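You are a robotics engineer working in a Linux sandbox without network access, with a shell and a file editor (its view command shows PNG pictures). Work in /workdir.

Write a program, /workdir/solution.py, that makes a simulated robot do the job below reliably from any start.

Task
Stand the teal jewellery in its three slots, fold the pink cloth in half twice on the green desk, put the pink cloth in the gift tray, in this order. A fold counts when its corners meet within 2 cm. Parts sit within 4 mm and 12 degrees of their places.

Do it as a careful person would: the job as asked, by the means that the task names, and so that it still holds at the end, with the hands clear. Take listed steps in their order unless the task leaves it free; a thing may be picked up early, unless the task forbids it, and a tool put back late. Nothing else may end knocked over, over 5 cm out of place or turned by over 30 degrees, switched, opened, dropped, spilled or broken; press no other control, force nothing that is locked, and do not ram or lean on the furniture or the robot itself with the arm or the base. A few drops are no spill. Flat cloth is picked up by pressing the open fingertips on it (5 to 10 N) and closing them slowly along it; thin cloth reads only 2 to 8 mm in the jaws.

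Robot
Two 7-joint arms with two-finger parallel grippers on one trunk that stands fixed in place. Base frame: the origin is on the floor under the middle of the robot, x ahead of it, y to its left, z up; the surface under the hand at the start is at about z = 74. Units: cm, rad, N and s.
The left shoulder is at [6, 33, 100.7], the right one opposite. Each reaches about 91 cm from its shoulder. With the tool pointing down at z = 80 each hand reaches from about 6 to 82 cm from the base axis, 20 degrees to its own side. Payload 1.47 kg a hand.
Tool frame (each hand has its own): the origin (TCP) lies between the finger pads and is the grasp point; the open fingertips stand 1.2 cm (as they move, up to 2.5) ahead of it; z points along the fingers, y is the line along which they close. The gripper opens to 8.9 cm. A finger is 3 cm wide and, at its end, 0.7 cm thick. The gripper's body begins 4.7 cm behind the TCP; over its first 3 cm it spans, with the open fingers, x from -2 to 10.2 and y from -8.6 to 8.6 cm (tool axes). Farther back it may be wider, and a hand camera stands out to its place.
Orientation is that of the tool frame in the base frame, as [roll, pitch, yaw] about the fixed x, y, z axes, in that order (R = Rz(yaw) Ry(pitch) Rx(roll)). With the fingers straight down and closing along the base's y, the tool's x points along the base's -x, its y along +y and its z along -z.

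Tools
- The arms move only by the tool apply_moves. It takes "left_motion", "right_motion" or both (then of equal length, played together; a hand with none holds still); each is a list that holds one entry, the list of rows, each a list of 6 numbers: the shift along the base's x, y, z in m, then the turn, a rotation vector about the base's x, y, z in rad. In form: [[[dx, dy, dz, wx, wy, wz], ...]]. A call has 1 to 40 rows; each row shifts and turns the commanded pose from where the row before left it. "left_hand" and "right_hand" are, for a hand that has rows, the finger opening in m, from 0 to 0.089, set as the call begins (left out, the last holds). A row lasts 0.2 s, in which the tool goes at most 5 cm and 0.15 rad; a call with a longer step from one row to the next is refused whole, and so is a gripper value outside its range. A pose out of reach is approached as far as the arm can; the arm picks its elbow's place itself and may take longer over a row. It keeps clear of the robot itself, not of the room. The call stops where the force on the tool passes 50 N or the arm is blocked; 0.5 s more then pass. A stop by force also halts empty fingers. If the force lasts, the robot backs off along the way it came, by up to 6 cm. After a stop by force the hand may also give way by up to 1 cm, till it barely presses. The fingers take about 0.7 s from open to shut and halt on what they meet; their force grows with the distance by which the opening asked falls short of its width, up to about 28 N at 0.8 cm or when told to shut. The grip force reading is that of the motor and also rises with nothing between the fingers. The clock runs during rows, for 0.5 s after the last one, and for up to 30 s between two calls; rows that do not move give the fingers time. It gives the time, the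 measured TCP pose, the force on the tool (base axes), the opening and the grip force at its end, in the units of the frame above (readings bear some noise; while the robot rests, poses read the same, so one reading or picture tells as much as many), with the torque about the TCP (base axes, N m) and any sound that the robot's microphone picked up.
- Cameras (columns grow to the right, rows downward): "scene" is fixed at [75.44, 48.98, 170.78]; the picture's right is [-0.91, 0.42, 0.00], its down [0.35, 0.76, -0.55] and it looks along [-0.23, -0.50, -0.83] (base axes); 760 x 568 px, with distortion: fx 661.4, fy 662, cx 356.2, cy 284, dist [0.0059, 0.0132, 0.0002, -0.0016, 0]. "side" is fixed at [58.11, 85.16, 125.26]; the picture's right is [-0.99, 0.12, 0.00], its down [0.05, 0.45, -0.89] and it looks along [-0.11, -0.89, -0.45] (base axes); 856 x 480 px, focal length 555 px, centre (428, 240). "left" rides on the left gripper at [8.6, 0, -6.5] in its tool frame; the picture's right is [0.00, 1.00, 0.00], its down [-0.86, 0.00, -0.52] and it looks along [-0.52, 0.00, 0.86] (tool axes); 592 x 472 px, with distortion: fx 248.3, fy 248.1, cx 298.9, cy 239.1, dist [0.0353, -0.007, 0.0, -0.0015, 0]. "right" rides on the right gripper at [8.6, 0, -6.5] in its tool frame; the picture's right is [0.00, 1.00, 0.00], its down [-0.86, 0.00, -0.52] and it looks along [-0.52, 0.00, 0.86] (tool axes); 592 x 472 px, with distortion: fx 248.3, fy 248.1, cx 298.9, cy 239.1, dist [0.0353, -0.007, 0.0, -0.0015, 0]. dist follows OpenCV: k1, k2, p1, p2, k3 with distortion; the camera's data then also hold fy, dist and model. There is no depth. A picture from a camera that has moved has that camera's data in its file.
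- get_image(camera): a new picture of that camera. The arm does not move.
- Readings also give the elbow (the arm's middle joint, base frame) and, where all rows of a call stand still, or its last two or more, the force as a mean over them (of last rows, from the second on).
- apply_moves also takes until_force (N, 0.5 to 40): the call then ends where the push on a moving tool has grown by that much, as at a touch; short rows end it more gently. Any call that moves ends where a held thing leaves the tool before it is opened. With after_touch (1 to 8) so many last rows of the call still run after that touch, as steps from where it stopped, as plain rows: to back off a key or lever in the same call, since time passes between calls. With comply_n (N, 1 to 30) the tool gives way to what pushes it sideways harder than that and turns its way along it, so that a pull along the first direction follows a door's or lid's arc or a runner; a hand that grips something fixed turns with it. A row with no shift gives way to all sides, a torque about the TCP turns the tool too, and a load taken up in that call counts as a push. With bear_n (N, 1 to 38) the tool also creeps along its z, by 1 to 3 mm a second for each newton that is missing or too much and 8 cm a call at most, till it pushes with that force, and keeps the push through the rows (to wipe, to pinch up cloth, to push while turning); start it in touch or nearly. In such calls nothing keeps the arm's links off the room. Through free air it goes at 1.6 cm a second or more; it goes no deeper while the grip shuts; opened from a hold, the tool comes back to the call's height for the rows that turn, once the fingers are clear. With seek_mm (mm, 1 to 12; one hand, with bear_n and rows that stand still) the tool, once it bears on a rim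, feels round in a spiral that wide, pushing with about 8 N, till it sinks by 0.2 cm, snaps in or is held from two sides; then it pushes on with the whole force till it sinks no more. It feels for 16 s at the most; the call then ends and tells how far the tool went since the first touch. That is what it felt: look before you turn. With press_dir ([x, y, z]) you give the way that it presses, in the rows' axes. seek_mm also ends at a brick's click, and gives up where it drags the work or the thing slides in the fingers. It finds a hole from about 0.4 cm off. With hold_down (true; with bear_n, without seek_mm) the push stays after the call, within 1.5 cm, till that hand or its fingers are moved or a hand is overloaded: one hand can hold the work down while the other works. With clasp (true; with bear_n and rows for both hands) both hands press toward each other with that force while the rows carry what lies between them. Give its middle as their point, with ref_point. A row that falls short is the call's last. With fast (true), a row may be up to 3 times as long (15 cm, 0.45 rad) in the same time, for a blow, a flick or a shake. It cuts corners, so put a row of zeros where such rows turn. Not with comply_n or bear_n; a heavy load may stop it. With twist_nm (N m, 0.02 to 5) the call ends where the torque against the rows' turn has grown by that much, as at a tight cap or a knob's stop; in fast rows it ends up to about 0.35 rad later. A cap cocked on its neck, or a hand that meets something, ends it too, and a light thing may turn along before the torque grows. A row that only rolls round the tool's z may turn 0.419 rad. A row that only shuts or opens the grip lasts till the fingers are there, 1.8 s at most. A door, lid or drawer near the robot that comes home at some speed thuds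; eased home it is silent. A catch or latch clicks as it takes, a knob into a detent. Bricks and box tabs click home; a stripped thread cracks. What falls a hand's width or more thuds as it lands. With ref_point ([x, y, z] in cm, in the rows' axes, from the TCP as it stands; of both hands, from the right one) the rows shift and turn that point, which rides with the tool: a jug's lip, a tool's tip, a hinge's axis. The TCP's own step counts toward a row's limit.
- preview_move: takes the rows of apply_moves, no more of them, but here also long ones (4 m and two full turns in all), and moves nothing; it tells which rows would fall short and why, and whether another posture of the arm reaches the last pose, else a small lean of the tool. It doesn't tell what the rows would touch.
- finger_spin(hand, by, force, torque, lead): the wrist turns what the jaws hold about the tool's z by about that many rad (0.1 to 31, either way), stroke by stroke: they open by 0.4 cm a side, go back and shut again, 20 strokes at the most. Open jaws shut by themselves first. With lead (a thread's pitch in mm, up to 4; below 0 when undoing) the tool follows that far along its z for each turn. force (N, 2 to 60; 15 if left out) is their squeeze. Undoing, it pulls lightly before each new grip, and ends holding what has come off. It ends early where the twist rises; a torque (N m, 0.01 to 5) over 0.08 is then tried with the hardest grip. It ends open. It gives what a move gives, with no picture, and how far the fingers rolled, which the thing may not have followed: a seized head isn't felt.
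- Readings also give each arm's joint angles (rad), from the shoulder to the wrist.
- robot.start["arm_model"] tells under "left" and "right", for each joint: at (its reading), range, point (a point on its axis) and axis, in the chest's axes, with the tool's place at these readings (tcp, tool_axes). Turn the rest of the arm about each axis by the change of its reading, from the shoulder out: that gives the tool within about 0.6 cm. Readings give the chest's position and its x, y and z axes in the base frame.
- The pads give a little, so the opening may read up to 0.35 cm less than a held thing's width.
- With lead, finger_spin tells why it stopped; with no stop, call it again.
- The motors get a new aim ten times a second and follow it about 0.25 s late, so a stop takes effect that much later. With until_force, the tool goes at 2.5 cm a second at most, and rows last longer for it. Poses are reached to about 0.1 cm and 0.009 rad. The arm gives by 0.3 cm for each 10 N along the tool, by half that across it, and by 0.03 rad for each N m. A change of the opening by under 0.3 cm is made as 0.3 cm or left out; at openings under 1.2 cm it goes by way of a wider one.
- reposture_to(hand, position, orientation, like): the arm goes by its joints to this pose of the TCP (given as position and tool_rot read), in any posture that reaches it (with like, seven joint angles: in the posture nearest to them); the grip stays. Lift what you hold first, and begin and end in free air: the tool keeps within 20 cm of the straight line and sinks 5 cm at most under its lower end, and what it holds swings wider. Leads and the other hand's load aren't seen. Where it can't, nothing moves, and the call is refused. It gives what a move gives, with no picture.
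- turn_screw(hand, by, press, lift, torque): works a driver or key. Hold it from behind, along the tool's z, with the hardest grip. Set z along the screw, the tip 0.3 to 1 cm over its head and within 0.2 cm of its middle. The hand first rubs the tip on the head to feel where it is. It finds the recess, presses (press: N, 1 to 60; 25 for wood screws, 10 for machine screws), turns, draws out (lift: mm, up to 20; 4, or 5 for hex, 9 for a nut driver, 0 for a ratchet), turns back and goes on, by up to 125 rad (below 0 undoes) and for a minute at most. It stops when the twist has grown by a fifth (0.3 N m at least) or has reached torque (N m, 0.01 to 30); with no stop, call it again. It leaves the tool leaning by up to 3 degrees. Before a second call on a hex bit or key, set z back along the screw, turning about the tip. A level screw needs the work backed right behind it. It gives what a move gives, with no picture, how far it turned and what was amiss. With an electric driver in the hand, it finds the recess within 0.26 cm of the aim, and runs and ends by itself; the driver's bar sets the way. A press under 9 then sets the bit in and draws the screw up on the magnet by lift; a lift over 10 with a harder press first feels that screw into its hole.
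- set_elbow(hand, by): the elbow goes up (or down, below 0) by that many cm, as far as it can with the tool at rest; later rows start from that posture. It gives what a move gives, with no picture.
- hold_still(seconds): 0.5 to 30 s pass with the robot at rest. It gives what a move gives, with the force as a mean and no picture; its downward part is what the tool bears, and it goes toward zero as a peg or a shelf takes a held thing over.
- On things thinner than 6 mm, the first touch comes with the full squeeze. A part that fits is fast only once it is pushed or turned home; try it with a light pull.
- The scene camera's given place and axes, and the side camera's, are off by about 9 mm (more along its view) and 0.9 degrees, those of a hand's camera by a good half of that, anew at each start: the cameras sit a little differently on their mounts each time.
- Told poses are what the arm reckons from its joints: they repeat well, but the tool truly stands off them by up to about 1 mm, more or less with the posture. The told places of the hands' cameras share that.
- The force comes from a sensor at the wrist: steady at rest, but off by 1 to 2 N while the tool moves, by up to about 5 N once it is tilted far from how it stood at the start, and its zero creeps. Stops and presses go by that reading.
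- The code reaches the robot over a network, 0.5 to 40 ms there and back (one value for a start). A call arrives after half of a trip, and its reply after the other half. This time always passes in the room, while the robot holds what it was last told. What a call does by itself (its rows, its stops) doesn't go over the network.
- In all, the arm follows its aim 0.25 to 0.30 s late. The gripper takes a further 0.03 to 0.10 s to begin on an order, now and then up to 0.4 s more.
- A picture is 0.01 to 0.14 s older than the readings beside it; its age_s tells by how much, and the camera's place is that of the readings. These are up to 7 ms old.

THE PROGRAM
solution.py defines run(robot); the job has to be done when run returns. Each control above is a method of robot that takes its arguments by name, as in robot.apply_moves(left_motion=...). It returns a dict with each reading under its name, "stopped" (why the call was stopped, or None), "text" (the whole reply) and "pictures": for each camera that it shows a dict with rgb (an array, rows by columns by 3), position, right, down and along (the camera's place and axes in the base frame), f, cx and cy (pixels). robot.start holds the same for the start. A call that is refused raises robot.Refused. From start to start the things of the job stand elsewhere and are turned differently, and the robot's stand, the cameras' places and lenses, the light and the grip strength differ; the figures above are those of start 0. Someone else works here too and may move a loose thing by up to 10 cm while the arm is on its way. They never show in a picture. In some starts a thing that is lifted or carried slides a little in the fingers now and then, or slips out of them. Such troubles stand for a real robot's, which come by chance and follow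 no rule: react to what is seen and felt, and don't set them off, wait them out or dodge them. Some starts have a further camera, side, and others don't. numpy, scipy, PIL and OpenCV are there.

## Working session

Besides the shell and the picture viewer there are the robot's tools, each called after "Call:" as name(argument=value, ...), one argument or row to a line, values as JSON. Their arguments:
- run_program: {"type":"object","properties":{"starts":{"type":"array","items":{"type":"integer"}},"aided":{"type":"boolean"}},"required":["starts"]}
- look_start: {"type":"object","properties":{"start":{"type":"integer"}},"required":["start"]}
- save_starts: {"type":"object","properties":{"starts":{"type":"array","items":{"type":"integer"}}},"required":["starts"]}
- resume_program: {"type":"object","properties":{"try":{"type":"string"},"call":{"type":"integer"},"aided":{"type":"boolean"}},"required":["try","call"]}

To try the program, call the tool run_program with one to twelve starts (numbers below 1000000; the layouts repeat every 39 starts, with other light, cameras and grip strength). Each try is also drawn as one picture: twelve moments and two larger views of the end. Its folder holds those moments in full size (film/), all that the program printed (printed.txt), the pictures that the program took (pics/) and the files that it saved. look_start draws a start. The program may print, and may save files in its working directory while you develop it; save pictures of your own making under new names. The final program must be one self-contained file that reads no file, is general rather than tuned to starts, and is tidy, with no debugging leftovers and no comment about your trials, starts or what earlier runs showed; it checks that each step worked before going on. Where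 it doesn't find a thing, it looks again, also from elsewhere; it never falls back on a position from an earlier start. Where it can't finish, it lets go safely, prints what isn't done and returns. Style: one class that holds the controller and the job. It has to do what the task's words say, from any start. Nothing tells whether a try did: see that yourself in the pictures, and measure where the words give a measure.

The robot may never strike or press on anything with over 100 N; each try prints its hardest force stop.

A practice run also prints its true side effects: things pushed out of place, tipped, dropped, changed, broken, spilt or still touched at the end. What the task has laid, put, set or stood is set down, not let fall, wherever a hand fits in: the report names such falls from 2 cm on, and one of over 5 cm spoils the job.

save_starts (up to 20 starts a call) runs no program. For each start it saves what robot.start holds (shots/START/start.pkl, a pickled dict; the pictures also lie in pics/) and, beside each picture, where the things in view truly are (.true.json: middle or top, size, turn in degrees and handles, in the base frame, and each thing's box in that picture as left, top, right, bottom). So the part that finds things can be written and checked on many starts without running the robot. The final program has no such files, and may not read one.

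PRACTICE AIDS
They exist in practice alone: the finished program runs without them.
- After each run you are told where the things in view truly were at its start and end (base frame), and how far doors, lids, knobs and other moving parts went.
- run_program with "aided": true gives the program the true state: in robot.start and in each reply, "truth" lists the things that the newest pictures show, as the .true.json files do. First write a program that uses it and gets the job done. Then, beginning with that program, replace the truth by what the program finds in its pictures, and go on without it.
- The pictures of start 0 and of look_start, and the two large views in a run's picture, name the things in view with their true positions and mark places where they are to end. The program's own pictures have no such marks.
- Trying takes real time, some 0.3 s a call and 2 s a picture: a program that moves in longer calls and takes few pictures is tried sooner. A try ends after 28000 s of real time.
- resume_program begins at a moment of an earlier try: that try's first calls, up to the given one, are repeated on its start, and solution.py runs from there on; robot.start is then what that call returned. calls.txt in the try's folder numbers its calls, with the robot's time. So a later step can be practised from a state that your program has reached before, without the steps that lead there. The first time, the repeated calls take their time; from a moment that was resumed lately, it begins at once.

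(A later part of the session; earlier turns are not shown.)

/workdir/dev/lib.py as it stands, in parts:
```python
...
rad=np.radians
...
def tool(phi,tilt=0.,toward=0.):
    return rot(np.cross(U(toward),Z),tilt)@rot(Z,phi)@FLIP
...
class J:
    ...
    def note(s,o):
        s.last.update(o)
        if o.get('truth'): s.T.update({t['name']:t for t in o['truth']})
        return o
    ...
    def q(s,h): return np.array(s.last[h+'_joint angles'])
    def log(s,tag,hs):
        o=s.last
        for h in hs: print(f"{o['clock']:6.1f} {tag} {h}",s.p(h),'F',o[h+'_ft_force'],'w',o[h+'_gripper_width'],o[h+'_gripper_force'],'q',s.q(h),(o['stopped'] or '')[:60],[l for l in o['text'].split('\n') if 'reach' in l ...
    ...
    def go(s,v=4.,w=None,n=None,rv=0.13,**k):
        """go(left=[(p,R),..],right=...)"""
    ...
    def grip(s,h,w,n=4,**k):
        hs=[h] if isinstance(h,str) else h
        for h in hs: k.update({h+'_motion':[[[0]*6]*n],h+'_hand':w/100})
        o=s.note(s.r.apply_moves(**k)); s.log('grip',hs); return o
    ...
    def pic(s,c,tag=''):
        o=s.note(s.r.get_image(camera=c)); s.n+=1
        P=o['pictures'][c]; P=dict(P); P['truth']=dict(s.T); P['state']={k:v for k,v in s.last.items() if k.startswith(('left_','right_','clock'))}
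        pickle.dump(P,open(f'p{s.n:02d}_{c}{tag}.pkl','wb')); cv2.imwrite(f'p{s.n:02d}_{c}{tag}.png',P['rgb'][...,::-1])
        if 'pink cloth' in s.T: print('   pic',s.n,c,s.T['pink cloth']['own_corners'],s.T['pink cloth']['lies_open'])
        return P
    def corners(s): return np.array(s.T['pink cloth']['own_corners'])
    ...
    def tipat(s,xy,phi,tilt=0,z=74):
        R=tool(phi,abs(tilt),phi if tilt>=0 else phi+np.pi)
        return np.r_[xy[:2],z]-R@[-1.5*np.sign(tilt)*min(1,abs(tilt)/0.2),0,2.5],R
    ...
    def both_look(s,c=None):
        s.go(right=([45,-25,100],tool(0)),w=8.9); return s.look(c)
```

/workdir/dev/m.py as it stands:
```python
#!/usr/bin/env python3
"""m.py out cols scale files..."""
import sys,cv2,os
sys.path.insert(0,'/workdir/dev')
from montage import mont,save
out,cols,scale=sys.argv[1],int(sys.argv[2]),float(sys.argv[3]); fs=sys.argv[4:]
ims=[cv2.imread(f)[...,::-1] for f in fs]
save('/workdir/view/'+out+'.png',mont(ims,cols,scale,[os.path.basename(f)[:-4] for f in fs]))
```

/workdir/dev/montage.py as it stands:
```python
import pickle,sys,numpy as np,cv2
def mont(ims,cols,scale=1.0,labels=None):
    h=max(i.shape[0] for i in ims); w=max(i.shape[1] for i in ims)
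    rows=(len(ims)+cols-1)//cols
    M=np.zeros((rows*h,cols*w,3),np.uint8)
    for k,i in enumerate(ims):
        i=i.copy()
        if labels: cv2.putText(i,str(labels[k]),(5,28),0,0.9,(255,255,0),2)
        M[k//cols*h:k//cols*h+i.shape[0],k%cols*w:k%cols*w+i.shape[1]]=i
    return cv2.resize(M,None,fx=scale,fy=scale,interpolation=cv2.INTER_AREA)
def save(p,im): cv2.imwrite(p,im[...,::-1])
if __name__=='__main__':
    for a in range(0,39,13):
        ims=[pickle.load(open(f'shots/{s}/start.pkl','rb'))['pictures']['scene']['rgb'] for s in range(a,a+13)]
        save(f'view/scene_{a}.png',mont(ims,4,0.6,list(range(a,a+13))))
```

```bash
cd /workdir/runs/015_start0; grep -E "grip|pic" printed.txt | cut -c1-110; /workdir/dev/top.py t 1 1 p06_left.pkl; /workdir/dev/m.py a 3 0.7 ../../view/t.png p0[2-5]*.png
```

```text
   pic 1 scene [[54.8, 0.6, 74.1], [83.0, 1.2, 74.1], [83.5, 28.6, 74.3], [55.4, 29.0, 75.3]] 0.95
 247.8 grip left [82.69 27.14 76.98] F [-1.6, 0.1, 6.9] w 0.57 0.0 q [ 0.33  1.03 -0.3   1.36  0.6   0.19 -0.3
 249.2 grip left [82.65 27.   76.94] F [-1.1, -0.7, 6.4] w 0.16 27.7 q [ 0.34  1.03 -0.3   1.37  0.6   0.18 -0
   pic 2 left [[54.9, 0.9, 74.1], [83.2, 1.1, 74.1], [83.7, 26.9, 74.0], [56.3, 29.2, 75.3]] 0.93
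 257.8 grip right [81.75  2.73 77.04] F [-0.9, -1.4, 6.4] w 0.47 0.3 q [ 0.55  1.35 -0.17  0.73 -0.4   0.49  0
 259.1 grip right [81.76  2.71 77.  ] F [-0.7, -1.6, 6.1] w 0.0 22.3 q [ 0.55  1.34 -0.17  0.74 -0.4   0.48  0
   pic 3 right [[54.9, 1.0, 74.1], [83.2, 0.8, 74.1], [83.7, 27.0, 74.0], [56.3, 29.2, 75.3]] 0.94
   pic 4 side [[55.3, 0.8, 74.1], [83.6, 6.3, 74.1], [74.3, 27.2, 84.2], [56.3, 29.2, 75.3]] 0.77
   pic 5 side [[56.0, 0.6, 74.1], [79.1, 15.8, 74.1], [57.0, 27.4, 74.7], [54.3, 28.8, 74.9]] 0.58
 269.2 grip left [55.04 27.46 77.14] F [-0.7, 0.0, -1.6] w 2.44 0.0 q [-0.1   0.72  0.32  2.6   0.26 -1.15 -0.
 269.2 grip right [54.46  2.18 77.11] F [-0.6, -0.4, 1.0] w 2.47 0.0 q [ 1.79  1.19 -1.18  2.17 -0.58 -0.24  1
   pic 6 left [[55.9, 0.7, 74.1], [78.9, 16.0, 74.1], [55.0, 29.5, 74.8], [53.8, 28.8, 74.9]] 0.57
```

View /workdir/view/a.png

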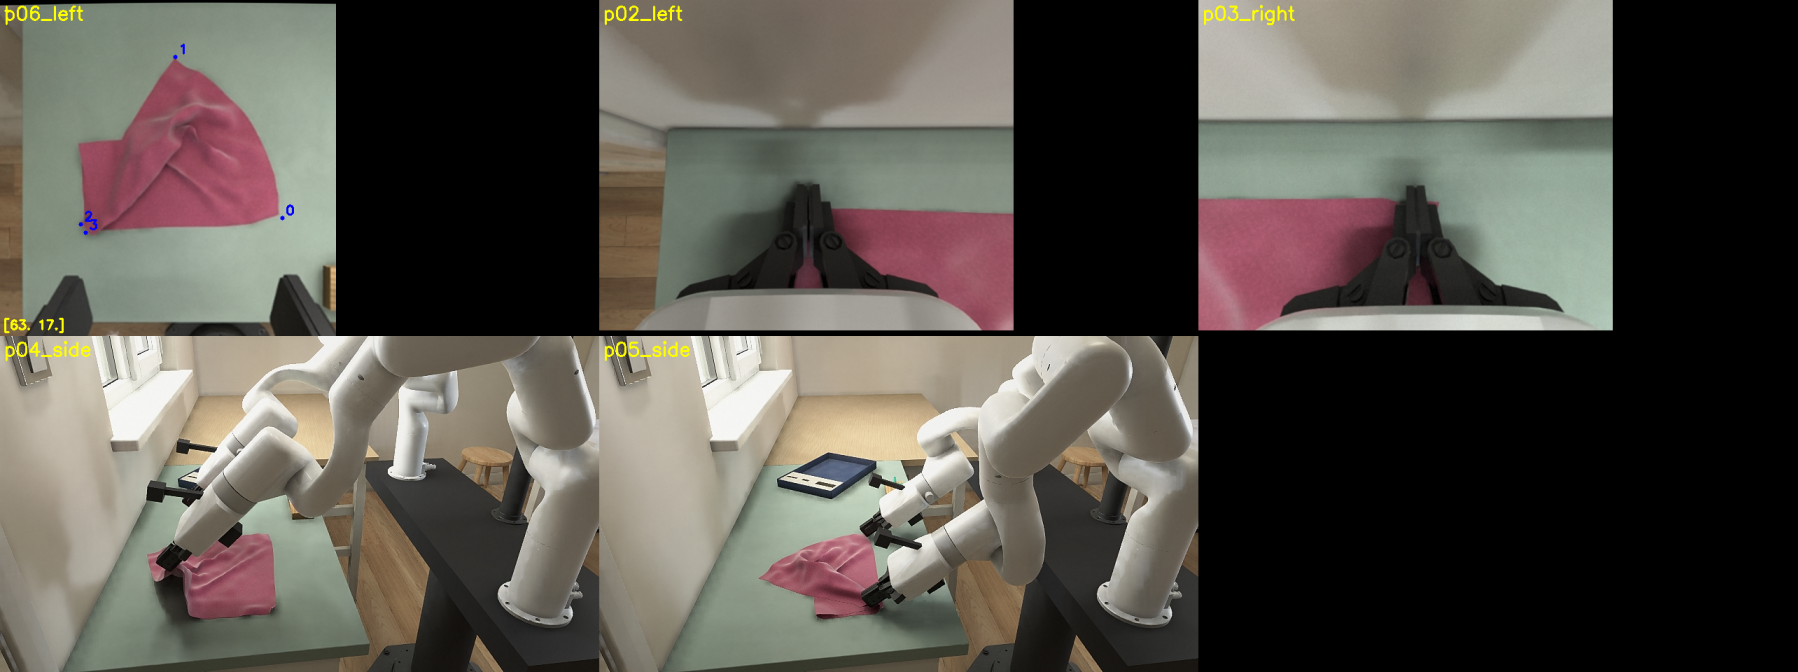

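```bash
cd /workdir; sed -i 's/    def log(s,tag,hs):/    quiet=False\n    def log(s,tag,hs):\n        if s.quiet: return/' dev/lib.py; cat > solution.py <<'E'
import sys; sys.path.insert(0,'/workdir/dev')
from lib import *
def run(robot):
    j=J(robot); j.pic('scene'); C=j.corners(); j.quiet=True
    def trial(h,xy,phi,w,f,tilt,steps):
        c,R=j.tipat(xy,phi,rad(tilt))
        j.go(**{h:[(c+[0,0,4],R),(c+[0,0,0.8],R)]},w=w)
        j.go(**{h:(c-[0,0,1.5],R)},v=0.5,until_force=2)
        j.note(robot.apply_moves(**{h+'_motion':[[[0]*6]*3]},bear_n=f,press_dir=[0,0,-1]))
        tq=j.last[h+'_torque']; log=[]
        for ww in steps:
            t=j.last['clock']; j.grip(h,ww,n=2,bear_n=f,press_dir=[0,0,-1]); log.append((j.last[h+'_gripper_width'],round(j.last['clock']-t,1),j.last[h+'_ft_force'][2]))
        j.grip(h,0,n=2); W=j.last[h+'_gripper_width'],j.last[h+'_gripper_force']
        j.pic(h)
        print('TRIAL',h,xy,'w',w,'f',f,'tilt',tilt,'->',W,'tq',tq,log)
        j.grip(h,w,n=2); j.go(**{h:(c+[0,0,5],R)})
    j.go(right=([45,-25,100],tool(0)))
    for x,w,ins,f,tl,steps in ((58,3,0.8,7,0,[0.6]),(63,2,0.8,7,0,[0.6]),(68,2,0.8,7,0,[1.6,1.2,0.6]),(73,3,-0.3,7,20,[0.6]),(78,2,0.8,10,30,[0.6])):
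        ye=np.interp(x,[C[3][0],C[2][0]],[C[3][1],C[2][1]])
        trial('left',np.array([x,ye-ins-w/2]),0,w,f,tl,steps)
    j.go(left=([50,35,100],tool(0)))
    for x,w,ins,f,tl,steps in ((58,2,0.5,7,0,[0.6]),(63,2,0.5,7,20,[0.6]),(68,2.5,0.5,7,30,[0.6]),(73,3,0.5,7,30,[0.6]),(78,2,0.5,7,35,[1.6,1.2,0.6])):
        ye=np.interp(x,[C[0][0],C[1][0]],[C[0][1],C[1][1]])
        trial('right',np.array([x,ye+ins+w/2]),0,w,f,tl,steps)
    j.both_look(np.array([68,15]))
E
```

```text
(no output)
```

Call:
resume_program(
  try="014_start0",
  call=144,
  aided=true,
)

```text
start 0: the program ran to its end; ended at 360 s after 90 calls; force stops 0; side effects: none; picture: runs/016_start0/film.png
truly, at the start (base frame, cm): blue gift tray middle [65.7, -37.5, 75.4], turned -33.0 degrees; teal resin bangle middle [47.2, 20.8, 78.2], turned 95.0 degrees; teal resin ring middle [47.8, 13.4, 76.5], turned 95.0 degrees; teal resin pendant middle [48.3, 8.1, 76.7], turned 95.0 degrees; pink cloth middle [68.1, 21.7, 75.5], its own corners [[70.0, 11.8, 74.1], [63.8, 19.8, 74.2], [74.2, 33.5, 74.4], [70.9, 28.4, 74.6]], 25% lying open; green desk top [64.9, -6.2, 74.0], turned -90.0 degrees; gift tray top [63.7, -40.6, 74.4], turned -33.0 degrees; jewellery rest middle [47.6, 15.5, 75.0], turned -85.0 degrees
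truly, at the end (base frame, cm): blue gift tray middle [65.7, -37.5, 75.4], turned -33.0 degrees; teal resin bangle middle [45.5, -10.9, 78.2], turned 90.0 degrees; teal resin ring middle [45.5, -18.3, 76.5], turned 90.0 degrees; teal resin pendant middle [45.5, -23.8, 76.7], turned 90.0 degrees; pink cloth middle [69.7, 15.5, 74.2], its own corners [[55.6, 1.3, 74.1], [83.4, 1.0, 74.1], [84.5, 29.1, 74.8], [57.3, 29.4, 75.4]], 95% lying open; green desk top [64.9, -6.2, 74.0], turned -90.0 degrees; gift tray top [63.7, -40.6, 74.4], turned -33.0 degrees; jewellery rest middle [45.4, -16.3, 75.0], turned -90.0 degrees
   pic 1 scene [[54.8, 0.6, 74.1], [83.0, 1.2, 74.1], [83.5, 28.6, 74.3], [55.4, 29.0, 75.3]] 0.95
   pic 2 left [[53.9, 2.1, 74.1], [82.4, 0.9, 74.1], [83.7, 28.9, 74.6], [56.9, 27.6, 75.2]] 0.93
TRIAL left [58.   26.66] w 3 f 7 tilt 0 -> (0.21, 27.8) tq [0.07, 0.09, 0.01] [(0.57, 1.6, 6.2)]
   pic 3 left [[53.9, 2.1, 74.1], [82.4, 0.9, 74.1], [83.8, 28.9, 74.6], [57.8, 28.2, 75.5]] 0.92
TRIAL left [63.   27.09] w 2 f 7 tilt 0 -> (0.0, 18.8) tq [0.11, 0.06, 0.01] [(0.57, 1.3, 7.6)]
   pic 4 left [[53.9, 2.2, 74.1], [82.4, 0.9, 74.1], [84.0, 28.7, 74.7], [57.3, 29.5, 75.3]] 0.93
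TRIAL left [68.   27.02] w 2 f 7 tilt 0 -> (0.0, 21.0) tq [0.11, 0.06, 0.03] [(1.51, 1.2, 7.0), (1.12, 1.2, 6.8), (0.52, 1.1, 6.7)]
   pic 5 left [[54.4, 3.1, 74.1], [82.5, 2.2, 74.1], [83.7, 30.0, 74.5], [57.6, 30.5, 75.4]] 0.9
TRIAL left [73.   27.55] w 3 f 7 tilt 20 -> (0.65, 2.6) tq [-0.01, 0.0, 0.07] [(0.65, 1.6, 6.4)]
   pic 6 left [[54.7, 3.9, 74.1], [82.9, 2.7, 74.1], [83.7, 30.7, 74.4], [58.5, 31.2, 75.3]] 0.9
TRIAL left [78.   26.88] w 2 f 10 tilt 30 -> (0.0, 16.3) tq [-0.13, -0.12, 0.1] [(0.6, 1.4, 10.5)]
   pic 7 right [[54.8, 3.0, 74.2], [83.1, 2.7, 74.1], [84.5, 30.4, 74.8], [57.7, 31.1, 75.3]] 0.94
TRIAL right [58.    2.17] w 2 f 7 tilt 0 -> (0.0, 21.2) tq [0.09, -0.05, 0.03] [(0.52, 1.2, 7.6)]
   pic 8 right [[54.8, 2.6, 74.1], [83.1, 2.0, 74.1], [84.4, 29.9, 74.8], [57.4, 30.5, 75.3]] 0.95
TRIAL right [63.    2.27] w 2 f 7 tilt 20 -> (0.0, 19.2) tq [0.05, 0.02, 0.07] [(0.57, 1.4, 6.9)]
   pic 9 right [[55.3, 2.0, 74.1], [82.9, 1.6, 74.1], [84.3, 29.7, 74.8], [57.3, 30.1, 75.4]] 0.93
TRIAL right [68.    2.63] w 2.5 f 7 tilt 30 -> (0.16, 28.0) tq [0.12, 0.02, 0.08] [(0.81, 1.7, 6.3)]
   pic 10 right [[55.9, 1.2, 74.1], [82.2, 0.7, 74.1], [84.5, 29.1, 74.8], [57.3, 29.4, 75.4]] 0.92
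TRIAL right [73.    2.99] w 3 f 7 tilt 30 -> (0.16, 27.8) tq [0.11, -0.03, 0.08] [(0.57, 1.4, 6.8)]
   pic 11 right [[55.6, 1.3, 74.1], [82.5, 0.8, 74.4], [84.5, 29.1, 74.8], [57.3, 29.4, 75.4]] 0.94
TRIAL right [78.    2.59] w 2 f 7 tilt 35 -> (0.16, 28.1) tq [0.11, -0.03, 0.11] [(1.56, 5.7, 6.8), (1.25, 1.2, 7.4), (0.52, 1.1, 7.0)]
   pic 12 left [[55.6, 1.3, 74.1], [83.4, 1.0, 74.1], [84.5, 29.1, 74.8], [57.3, 29.4, 75.4]] 0.95
```

```bash
cd /workdir/runs/016_start0; grep -E "TRIAL" printed.txt; /workdir/dev/top.py t 1 1 p12_left.pkl; /workdir/dev/m.py a 4 0.55 ../../view/t.png p0[2-9]*.png p1[01]*.png
```

```text
TRIAL left [58.   26.66] w 3 f 7 tilt 0 -> (0.21, 27.8) tq [0.07, 0.09, 0.01] [(0.57, 1.6, 6.2)]
TRIAL left [63.   27.09] w 2 f 7 tilt 0 -> (0.0, 18.8) tq [0.11, 0.06, 0.01] [(0.57, 1.3, 7.6)]
TRIAL left [68.   27.02] w 2 f 7 tilt 0 -> (0.0, 21.0) tq [0.11, 0.06, 0.03] [(1.51, 1.2, 7.0), (1.12, 1.2, 6.8), (0.52, 1.1, 6.7)]
TRIAL left [73.   27.55] w 3 f 7 tilt 20 -> (0.65, 2.6) tq [-0.01, 0.0, 0.07] [(0.65, 1.6, 6.4)]
TRIAL left [78.   26.88] w 2 f 10 tilt 30 -> (0.0, 16.3) tq [-0.13, -0.12, 0.1] [(0.6, 1.4, 10.5)]
TRIAL right [58.    2.17] w 2 f 7 tilt 0 -> (0.0, 21.2) tq [0.09, -0.05, 0.03] [(0.52, 1.2, 7.6)]
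TRIAL right [63.    2.27] w 2 f 7 tilt 20 -> (0.0, 19.2) tq [0.05, 0.02, 0.07] [(0.57, 1.4, 6.9)]
TRIAL right [68.    2.63] w 2.5 f 7 tilt 30 -> (0.16, 28.0) tq [0.12, 0.02, 0.08] [(0.81, 1.7, 6.3)]
TRIAL right [73.    2.99] w 3 f 7 tilt 30 -> (0.16, 27.8) tq [0.11, -0.03, 0.08] [(0.57, 1.4, 6.8)]
TRIAL right [78.    2.59] w 2 f 7 tilt 35 -> (0.16, 28.1) tq [0.11, -0.03, 0.11] [(1.56, 5.7, 6.8), (1.25, 1.2, 7.4), (0.52, 1.1, 7.0)]
```

View /workdir/view/a.png

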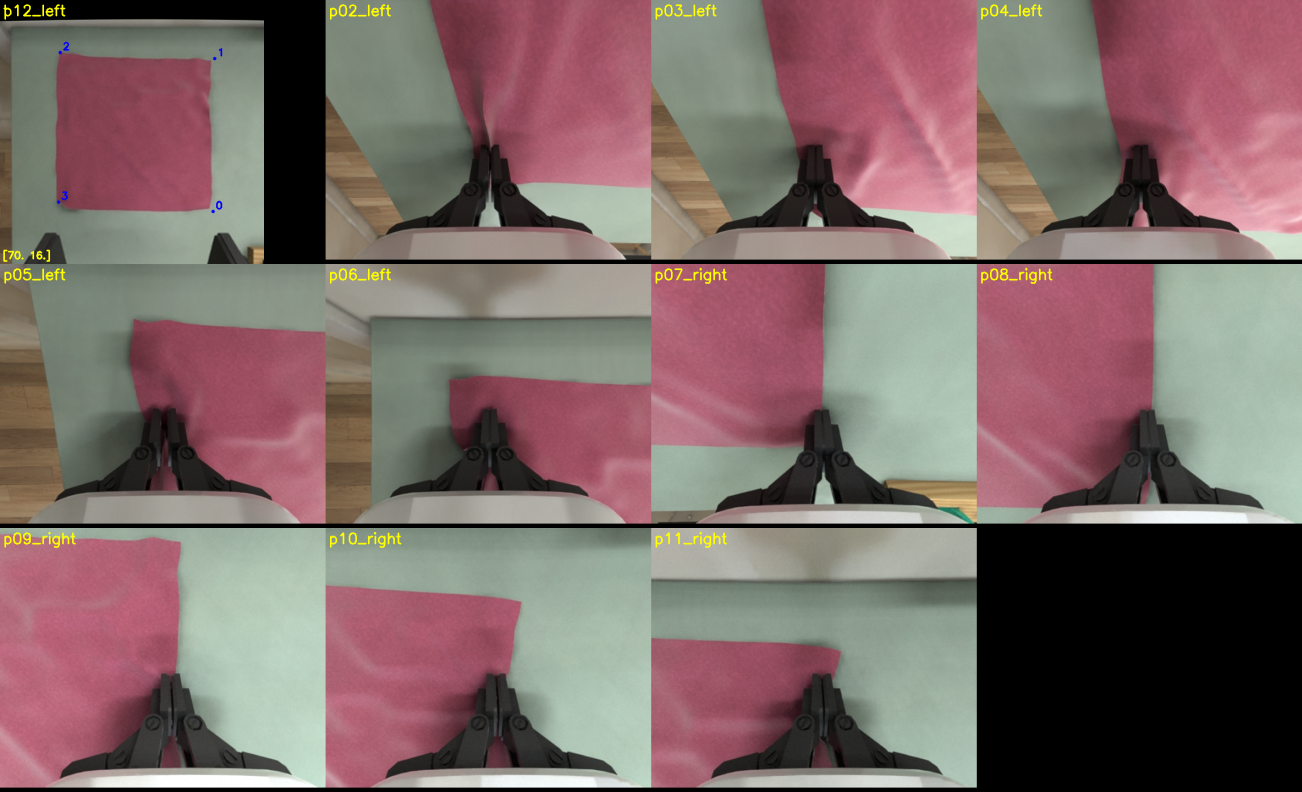

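```bash
cd /workdir; ls; ls dev; cat dev/lib.py; cat solution.py
```

```text
dev
pics
runs
shots
solution.py
start0
view
__pycache__
arms.pkl
kin.py
lib.py
m.py
montage.py
reach.py
top.py
truth.py
import numpy as np, pickle, time, os, cv2
from scipy.spatial.transform import Rotation as Rot
from kin import Arm, rot
np.set_printoptions(precision=2,suppress=True,linewidth=160)
FLIP=np.diag([1.,-1,-1]); Z=np.array([0,0,1.])
SH={'left':np.array([6,33,100.7]),'right':np.array([6,-33,100.7])}
rad=np.radians
def wrap(a): return (a+np.pi)%(2*np.pi)-np.pi
def U(a): return np.array([np.cos(a),np.sin(a),0.])
def tool(phi,tilt=0.,toward=0.):
    return rot(np.cross(U(toward),Z),tilt)@rot(Z,phi)@FLIP
def split(R):
    ax=np.cross(-Z,R[:,2]); n=np.linalg.norm(ax); sw=ax/n*np.arctan2(n,-R[2,2]) if n>1e-9 else np.zeros(3)
    x=Rot.from_rotvec(-sw).apply(R[:,0]); return sw,np.arctan2(x[1],x[0])
def az(h,p): return np.arctan2(p[1]-SH[h][1],p[0]-SH[h][0])
class J:
    def __init__(s,r):
        s.r=r; s.last=dict(r.start); s.n=0; s.T={}
        s.arm={h:Arm(r.start,h) for h in SH} if 'arm_model' in r.start else pickle.load(open('/workdir/dev/arms.pkl','rb'))
        s.note(r.start)
    def note(s,o):
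        s.last.update(o)
        if o.get('truth'): s.T.update({t['name']:t for t in o['truth']})
        return o
    def p(s,h): return np.array(s.last[h+'_position'])
    def R(s,h): return Rot.from_euler('xyz',s.last[h+'_tool_rot']).as_matrix()
    def q(s,h): return np.array(s.last[h+'_joint angles'])
    quiet=False
    def log(s,tag,hs):
        if s.quiet: return
        o=s.last
        for h in hs: print(f"{o['clock']:6.1f} {tag} {h}",s.p(h),'F',o[h+'_ft_force'],'w',o[h+'_gripper_width'],o[h+'_gripper_force'],'q',s.q(h),(o['stopped'] or '')[:60],[l for l in o['text'].split('\n') if 'reach' in l or 'sound' in l or 'heard' in l])
    def repost(s,h,p,R):
        q,e=s.arm[h].ik(np.array(p,float),R,[(-1 if h=='left' else 1)*az(h,p),0.3,0,1.6,0,1.2,0])
        s.note(s.r.reposture_to(hand=h,position=list(map(float,p)),orientation=list(Rot.from_matrix(R).as_euler('xyz')),like=list(q))); s.log('repost',[h])
    def go(s,v=4.,w=None,n=None,rv=0.13,**k):
        """go(left=[(p,R),..],right=...)"""
        paths={h:k.pop(h) for h in list(k) if h in SH}
        paths={h:(P if isinstance(P,list) else [P]) for h,P in paths.items()}
        keys={}
        for h,P in paths.items():
            p=s.p(h); sw,ph=split(s.R(h)); ref=az(h,p)+(1 if h=='left' else -1)*s.q(h)[6]
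            K=[np.r_[p,sw,ref+wrap(ph-ref)]]
            for p,R in P:
                if R is None: K.append(np.r_[p,K[-1][3:]]); continue
                sw,ph=split(R); a=az(h,p); K.append(np.r_[p,sw,a+wrap(ph-a)])
            keys[h]=np.array(K)
        m=len(next(iter(keys.values()))); rows={h:[] for h in keys}
        Rof=lambda k:Rot.from_rotvec(k[3:6])*Rot.from_matrix(rot(Z,k[6])@FLIP)
        for i in range(m-1):
            c=n or int(max(1,*[np.ceil(max(np.linalg.norm(K[i+1,:3]-K[i,:3])/v,(np.linalg.norm(K[i+1,3:6]-K[i,3:6])+abs(K[i+1,6]-K[i,6]))/rv)) for K in keys.values()]))
            for h,K in keys.items():
                for t in range(c):
                    a=K[i]+(K[i+1]-K[i])*t/c; b=K[i]+(K[i+1]-K[i])*(t+1)/c
                    rows[h].append([float(x) for x in np.r_[(b[:3]-a[:3])/100,(Rof(b)*Rof(a).inv()).as_rotvec()]])
        N=len(next(iter(rows.values())))
        for a in range(0,N,40):
            kk=dict(k); kk.update({h+'_motion':[r[a:a+40]] for h,r in rows.items()})
            if w is not None and a==0: kk.update({h+'_hand':(w[h] if isinstance(w,dict) else w)/100 for h in rows})
            o=s.note(s.r.apply_moves(**kk))
            if o['stopped']: break
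        s.log('go',keys); return o
    def grip(s,h,w,n=4,**k):
        hs=[h] if isinstance(h,str) else h
        for h in hs: k.update({h+'_motion':[[[0]*6]*n],h+'_hand':w/100})
        o=s.note(s.r.apply_moves(**k)); s.log('grip',hs); return o
    def wait(s,t): s.note(s.r.hold_still(seconds=t))
    def pic(s,c,tag=''):
        o=s.note(s.r.get_image(camera=c)); s.n+=1
        P=o['pictures'][c]; P=dict(P); P['truth']=dict(s.T); P['state']={k:v for k,v in s.last.items() if k.startswith(('left_','right_','clock'))}
        pickle.dump(P,open(f'p{s.n:02d}_{c}{tag}.pkl','wb')); cv2.imwrite(f'p{s.n:02d}_{c}{tag}.png',P['rgb'][...,::-1])
        if 'pink cloth' in s.T: print('   pic',s.n,c,s.T['pink cloth']['own_corners'],s.T['pink cloth']['lies_open'])
        return P
    def corners(s): return np.array(s.T['pink cloth']['own_corners'])
    def pinch(s,h,xy,phi,w=3,f=6,tilt=0,toward=0,R=None):
        R=tool(phi,tilt,toward) if R is None else R
        s.go(**{h:(np.r_[xy[:2],81],R)},w=w)
        s.go(**{h:(np.r_[xy[:2],77.5],R)},v=2)
        s.go(**{h:(np.r_[xy[:2],75],R)},v=0.5,until_force=2)
        s.grip(h,0,n=5,bear_n=f)
    def look(s,c=None,h='left'):
        c=np.array(s.T['pink cloth']['centre']) if c is None else c
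        s.go(**{h:([c[0]-14,c[1],100],tool(0,rad(30),0))},w=8.9); return s.pic(h)
    def pinch(s,h,xy,phi,w=4,f=7,tilt=0,toward=0,R=None):
        R=tool(phi,tilt,toward) if R is None else R
        s.go(**{h:[(np.r_[xy[:2],84],R),(np.r_[xy[:2],77.6],R)]},w=w)
        s.go(**{h:(np.r_[xy[:2],75],R)},v=0.5,until_force=2)
        s.note(s.r.apply_moves(**{h+'_motion':[[[0]*6]*3]},bear_n=f)); s.log('bear',[h])
        s.grip(h,0,n=5,bear_n=f)
    def stretch(s,x,y,z,d0,fmax=3):
        for d in np.arange(d0,22,0.5):
            s.go(left=([x,y+d,z],None),right=([x,y-d,z],None),v=0.5)
            if abs(s.last['left_ft_force'][1]-s.last['right_ft_force'][1])>fmax: break
        return d
    def pinch(s,h,xy,phi,w=4,f=7,tilt=0,mid=0.6):
        """tilt about the closing line; the low edge of the tips lands on xy"""
        R=tool(phi,abs(tilt),phi if tilt>=0 else phi+np.pi)
        off=R@[-1.5*np.sign(tilt)*min(1,abs(tilt)/0.2),0,2.5]
        c=np.r_[xy[:2],74]-off
        s.go(**{h:[(c+[0,0,7],R),(c+[0,0,1],R)]},w=w)
        s.go(**{h:(c-[0,0,1.5],R)},v=0.5,until_force=2)
        s.note(s.r.apply_moves(**{h+'_motion':[[[0]*6]*3]},bear_n=f,press_dir=[0,0,-1])); s.log('bear',[h])
        s.grip(h,mid,n=3,bear_n=f,press_dir=[0,0,-1])
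        if mid: s.grip(h,0,n=3)
    def tipat(s,xy,phi,tilt=0,z=74):
        R=tool(phi,abs(tilt),phi if tilt>=0 else phi+np.pi)
        return np.r_[xy[:2],z]-R@[-1.5*np.sign(tilt)*min(1,abs(tilt)/0.2),0,2.5],R
    def slide(s,moves,f=3):
        """moves: hand -> (xy,phi,tilt,shift)"""
        for h,(xy,phi,tilt,d) in moves.items():
            c,R=s.tipat(xy,phi,tilt)
            s.go(**{h:[(c+[0,0,7],R),(c+[0,0,1],R)]},w=0)
            s.go(**{h:(c-[0,0,1.5],R)},v=0.5,until_force=2)
        s.note(s.r.apply_moves(**{h+'_motion':[[[0]*6]*3] for h in moves},bear_n=f,press_dir=[0,0,-1])); s.log('bear',moves)
        s.go(**{h:(s.p(h)+np.r_[m[3],0],None) for h,m in moves.items()},v=0.5,bear_n=f,press_dir=[0,0,-1])
        s.go(**{h:(s.p(h)+[0,0,8],None) for h in moves})
    def both_look(s,c=None):
        s.go(right=([45,-25,100],tool(0)),w=8.9); return s.look(c)
import sys; sys.path.insert(0,'/workdir/dev')
from lib import *
def run(robot):
    j=J(robot); j.pic('scene'); C=j.corners(); j.quiet=True
    def trial(h,xy,phi,w,f,tilt,steps):
        c,R=j.tipat(xy,phi,rad(tilt))
        j.go(**{h:[(c+[0,0,4],R),(c+[0,0,0.8],R)]},w=w)
        j.go(**{h:(c-[0,0,1.5],R)},v=0.5,until_force=2)
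        j.note(robot.apply_moves(**{h+'_motion':[[[0]*6]*3]},bear_n=f,press_dir=[0,0,-1]))
        tq=j.last[h+'_torque']; log=[]
        for ww in steps:
            t=j.last['clock']; j.grip(h,ww,n=2,bear_n=f,press_dir=[0,0,-1]); log.append((j.last[h+'_gripper_width'],round(j.last['clock']-t,1),j.last[h+'_ft_force'][2]))
        j.grip(h,0,n=2); W=j.last[h+'_gripper_width'],j.last[h+'_gripper_force']
        j.pic(h)
        print('TRIAL',h,xy,'w',w,'f',f,'tilt',tilt,'->',W,'tq',tq,log)
        j.grip(h,w,n=2); j.go(**{h:(c+[0,0,5],R)})
    j.go(right=([45,-25,100],tool(0)))
    for x,w,ins,f,tl,steps in ((58,3,0.8,7,0,[0.6]),(63,2,0.8,7,0,[0.6]),(68,2,0.8,7,0,[1.6,1.2,0.6]),(73,3,-0.3,7,20,[0.6]),(78,2,0.8,10,30,[0.6])):
        ye=np.interp(x,[C[3][0],C[2][0]],[C[3][1],C[2][1]])
        trial('left',np.array([x,ye-ins-w/2]),0,w,f,tl,steps)
    j.go(left=([50,35,100],tool(0)))
    for x,w,ins,f,tl,steps in ((58,2,0.5,7,0,[0.6]),(63,2,0.5,7,20,[0.6]),(68,2.5,0.5,7,30,[0.6]),(73,3,0.5,7,30,[0.6]),(78,2,0.5,7,35,[1.6,1.2,0.6])):
        ye=np.interp(x,[C[0][0],C[1][0]],[C[0][1],C[1][1]])
        trial('right',np.array([x,ye+ins+w/2]),0,w,f,tl,steps)
    j.both_look(np.array([68,15]))
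```

```bash
cd /workdir; cat dev/kin.py dev/truth.py dev/top.py dev/m.py dev/montage.py; ls shots/0 shots/0/pics; cat shots/0/pics/*scene.true.json | head -150
```

```text
import numpy as np
from scipy.spatial.transform import Rotation as Rot
def rot(axis,a):
    x,y,z=axis; K=np.array([[0,-z,y],[z,0,-x],[-y,x,0.]])
    return np.eye(3)+np.sin(a)*K+(1-np.cos(a))*K@K
class Arm:
    def __init__(s,start,h):
        m=start['arm_model'][h]; c=np.array(start['chest position'])
        s.q0=np.array(m['at']); s.rng=np.array(m['range']); s.pt=np.array(m['point'])+c
        s.ax=np.array(m['axis']); s.ax/=np.linalg.norm(s.ax,axis=1)[:,None]
        s.tcp=np.array(m['tcp'])+c; s.R0=Rot.from_matrix(np.array(m['tool_axes']).T).as_matrix()
    def fk(s,q):
        R=np.eye(3); t=np.zeros(3); P=[];A=[]
        for i in range(7):
            P.append(R@s.pt[i]+t); A.append(R@s.ax[i])
            r=rot(s.ax[i],q[i]-s.q0[i]); t=t+R@(s.pt[i]-r@s.pt[i]); R=R@r
        return R@s.tcp+t,R@s.R0,np.array(P),np.array(A)
    def ik(s,p,R,q,it=60,wn=0.3):
        q=np.array(q,float)
        for k in range(it):
            p1,R1,P,A=s.fk(q)
            e=np.r_[p-p1,30*Rot.from_matrix(R@R1.T).as_rotvec()]
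            J=np.vstack([np.cross(A,p1-P).T,30*A.T])
            Ji=J.T@np.linalg.inv(J@J.T+1.0*np.eye(6))
            n=np.zeros(7); n[2]=-q[2]*wn; 
            dq=Ji@e+(n-Ji@(J@n))*(k<it-8)
            dq*=min(1,0.4/(np.abs(dq).max()+1e-9))
            q=q+dq; q[6]=(q[6]+np.pi)%(2*np.pi)-np.pi
            q[:6]=np.clip(q[:6],s.rng[:6,0],s.rng[:6,1])
        return q,np.linalg.norm(e)
import json,glob,pickle,numpy as np
def truth(s):
    T={}
    for f in glob.glob(f'/workdir/shots/{s}/pics/*.true.json'):
        for t in json.load(open(f))['things']: T[t['name']]=t
    return T
def start(s): return pickle.load(open(f'/workdir/shots/{s}/start.pkl','rb'))
#!/usr/bin/env python3
import sys,pickle,numpy as np,cv2,os
sys.path.insert(0,'/workdir/dev')
from montage import mont,save
def project(P,X):
    d=np.asarray(X,float)-P['position']; z=d@P['along']; x=d@P['right']/z; y=d@P['down']/z
    k1,k2,p1,p2,k3=P.get('dist',[0]*5); r=x*x+y*y; g=1+k1*r+k2*r*r+k3*r**3
    u=x*g+2*p1*x*y+p2*(r+2*x*x); v=y*g+p1*(r+2*y*y)+2*p2*x*y
    return np.stack([P['f']*u+P['cx'],P.get('fy',P['f'])*v+P['cy']],-1)
def top(P,c,half=24,res=0.1,z=74.1):
    g=np.arange(-half,half,res); X=np.stack(np.broadcast_arrays(c[0]-g[:,None],c[1]-g[None,:],z),-1)
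    uv=project(P,X).astype(np.float32)
    im=cv2.remap(P['rgb'],uv[...,0],uv[...,1],cv2.INTER_CUBIC)
    px=lambda p:(int(round((c[1]-p[1]+half)/res)),int(round((c[0]-p[0]+half)/res)))
    return im,px
if __name__=='__main__':
    ims=[];fs=sys.argv[4:]
    for f in fs:
        P=pickle.load(open(f,'rb')); t=P['truth']['pink cloth']; C=np.array(t['own_corners'])
        im,px=top(P,np.round(t['centre']))
        for i,c in enumerate(C): cv2.circle(im,px(c),3,(0,0,255),-1); cv2.putText(im,str(i),px(c+[0.5,-0.5,0]),0,0.6,(0,0,255),2)
        cv2.putText(im,str(np.round(t['centre'][:2])),(5,470),0,0.6,(255,255,0),2)
        ims.append(im)
    save('/workdir/view/'+sys.argv[1]+'.png',mont(ims,int(sys.argv[2]),float(sys.argv[3]),[os.path.basename(f)[:-4] for f in fs]))
#!/usr/bin/env python3
"""m.py out cols scale files..."""
import sys,cv2,os
sys.path.insert(0,'/workdir/dev')
from montage import mont,save
out,cols,scale=sys.argv[1],int(sys.argv[2]),float(sys.argv[3]); fs=sys.argv[4:]
ims=[cv2.imread(f)[...,::-1] for f in fs]
save('/workdir/view/'+out+'.png',mont(ims,cols,scale,[os.path.basename(f)[:-4] for f in fs]))
import pickle,sys,numpy as np,cv2
def mont(ims,cols,scale=1.0,labels=None):
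    h=max(i.shape[0] for i in ims); w=max(i.shape[1] for i in ims)
    rows=(len(ims)+cols-1)//cols
    M=np.zeros((rows*h,cols*w,3),np.uint8)
    for k,i in enumerate(ims):
        i=i.copy()
        if labels: cv2.putText(i,str(labels[k]),(5,28),0,0.9,(255,255,0),2)
        M[k//cols*h:k//cols*h+i.shape[0],k%cols*w:k%cols*w+i.shape[1]]=i
    return cv2.resize(M,None,fx=scale,fy=scale,interpolation=cv2.INTER_AREA)
def save(p,im): cv2.imwrite(p,im[...,::-1])
if __name__=='__main__':
    for a in range(0,39,13):
        ims=[pickle.load(open(f'shots/{s}/start.pkl','rb'))['pictures']['scene']['rgb'] for s in range(a,a+13)]
        save(f'view/scene_{a}.png',mont(ims,4,0.6,list(range(a,a+13))))
shots/0:
pics
start.pkl

shots/0/pics:
000_left.json
000_left.png
000_left.true.json
000_right.json
000_right.png
000_right.true.json
000_scene.json
000_scene.png
000_scene.true.json
000_side.json
000_side.png
000_side.true.json
{"time_s": 0.0, "things": [{"name": "blue gift tray", "centre": [65.7, -37.5, 75.4], "size": [20.6, 28.0, 2.8], "yaw": -33.0, "tilt": 0, "foot_top_z": [74.0, 76.8], "box": [123, 136, 273, 270]}, {"name": "teal resin bangle", "centre": [47.2, 20.8, 78.2], "size": [7.6, 7.6, 2.0], "yaw": 95.0, "tilt": 90, "foot_top_z": [74.1, 82.3], "box": [422, 396, 463, 449]}, {"name": "teal resin ring", "centre": [47.8, 13.4, 76.5], "size": [2.6, 2.6, 1.0], "yaw": 95.0, "tilt": 90, "foot_top_z": [75.1, 77.9], "box": [407, 378, 422, 395]}, {"name": "teal resin pendant", "centre": [48.3, 8.1, 76.7], "size": [4.0, 4.0, 0.7], "yaw": 95.0, "tilt": 90, "foot_top_z": [74.6, 78.8], "box": [388, 347, 405, 372]}, {"name": "pink cloth", "centre": [68.1, 21.7, 75.5], "corners": [[64.6, 11.2, 74.7], [69.9, 10.8, 74.9], [74.2, 33.5, 74.4], [63.9, 30.3, 74.5]], "top_z": 79.7, "own_corners":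 [[70.0, 11.8, 74.1], [63.8, 19.8, 74.2], [74.2, 33.5, 74.4], [70.9, 28.4, 74.6]], "lies_open": 0.25, "box": [272, 423, 367, 587]}, {"name": "green desk", "top": [64.9, -6.2, 74.0], "size": [87.4, 48.0], "yaw": -90.0}, {"name": "gift tray", "top": [63.7, -40.6, 74.4], "size": [19.8, 19.8], "yaw": -33.0}, {"name": "jewellery rest", "centre": [47.6, 15.5, 75.0], "size": [21.0, 6.0, 2.0], "yaw": -85.0, "tilt": 0, "foot_top_z": [74.0, 76.0], "box": [370, 339, 477, 472]}]}
```

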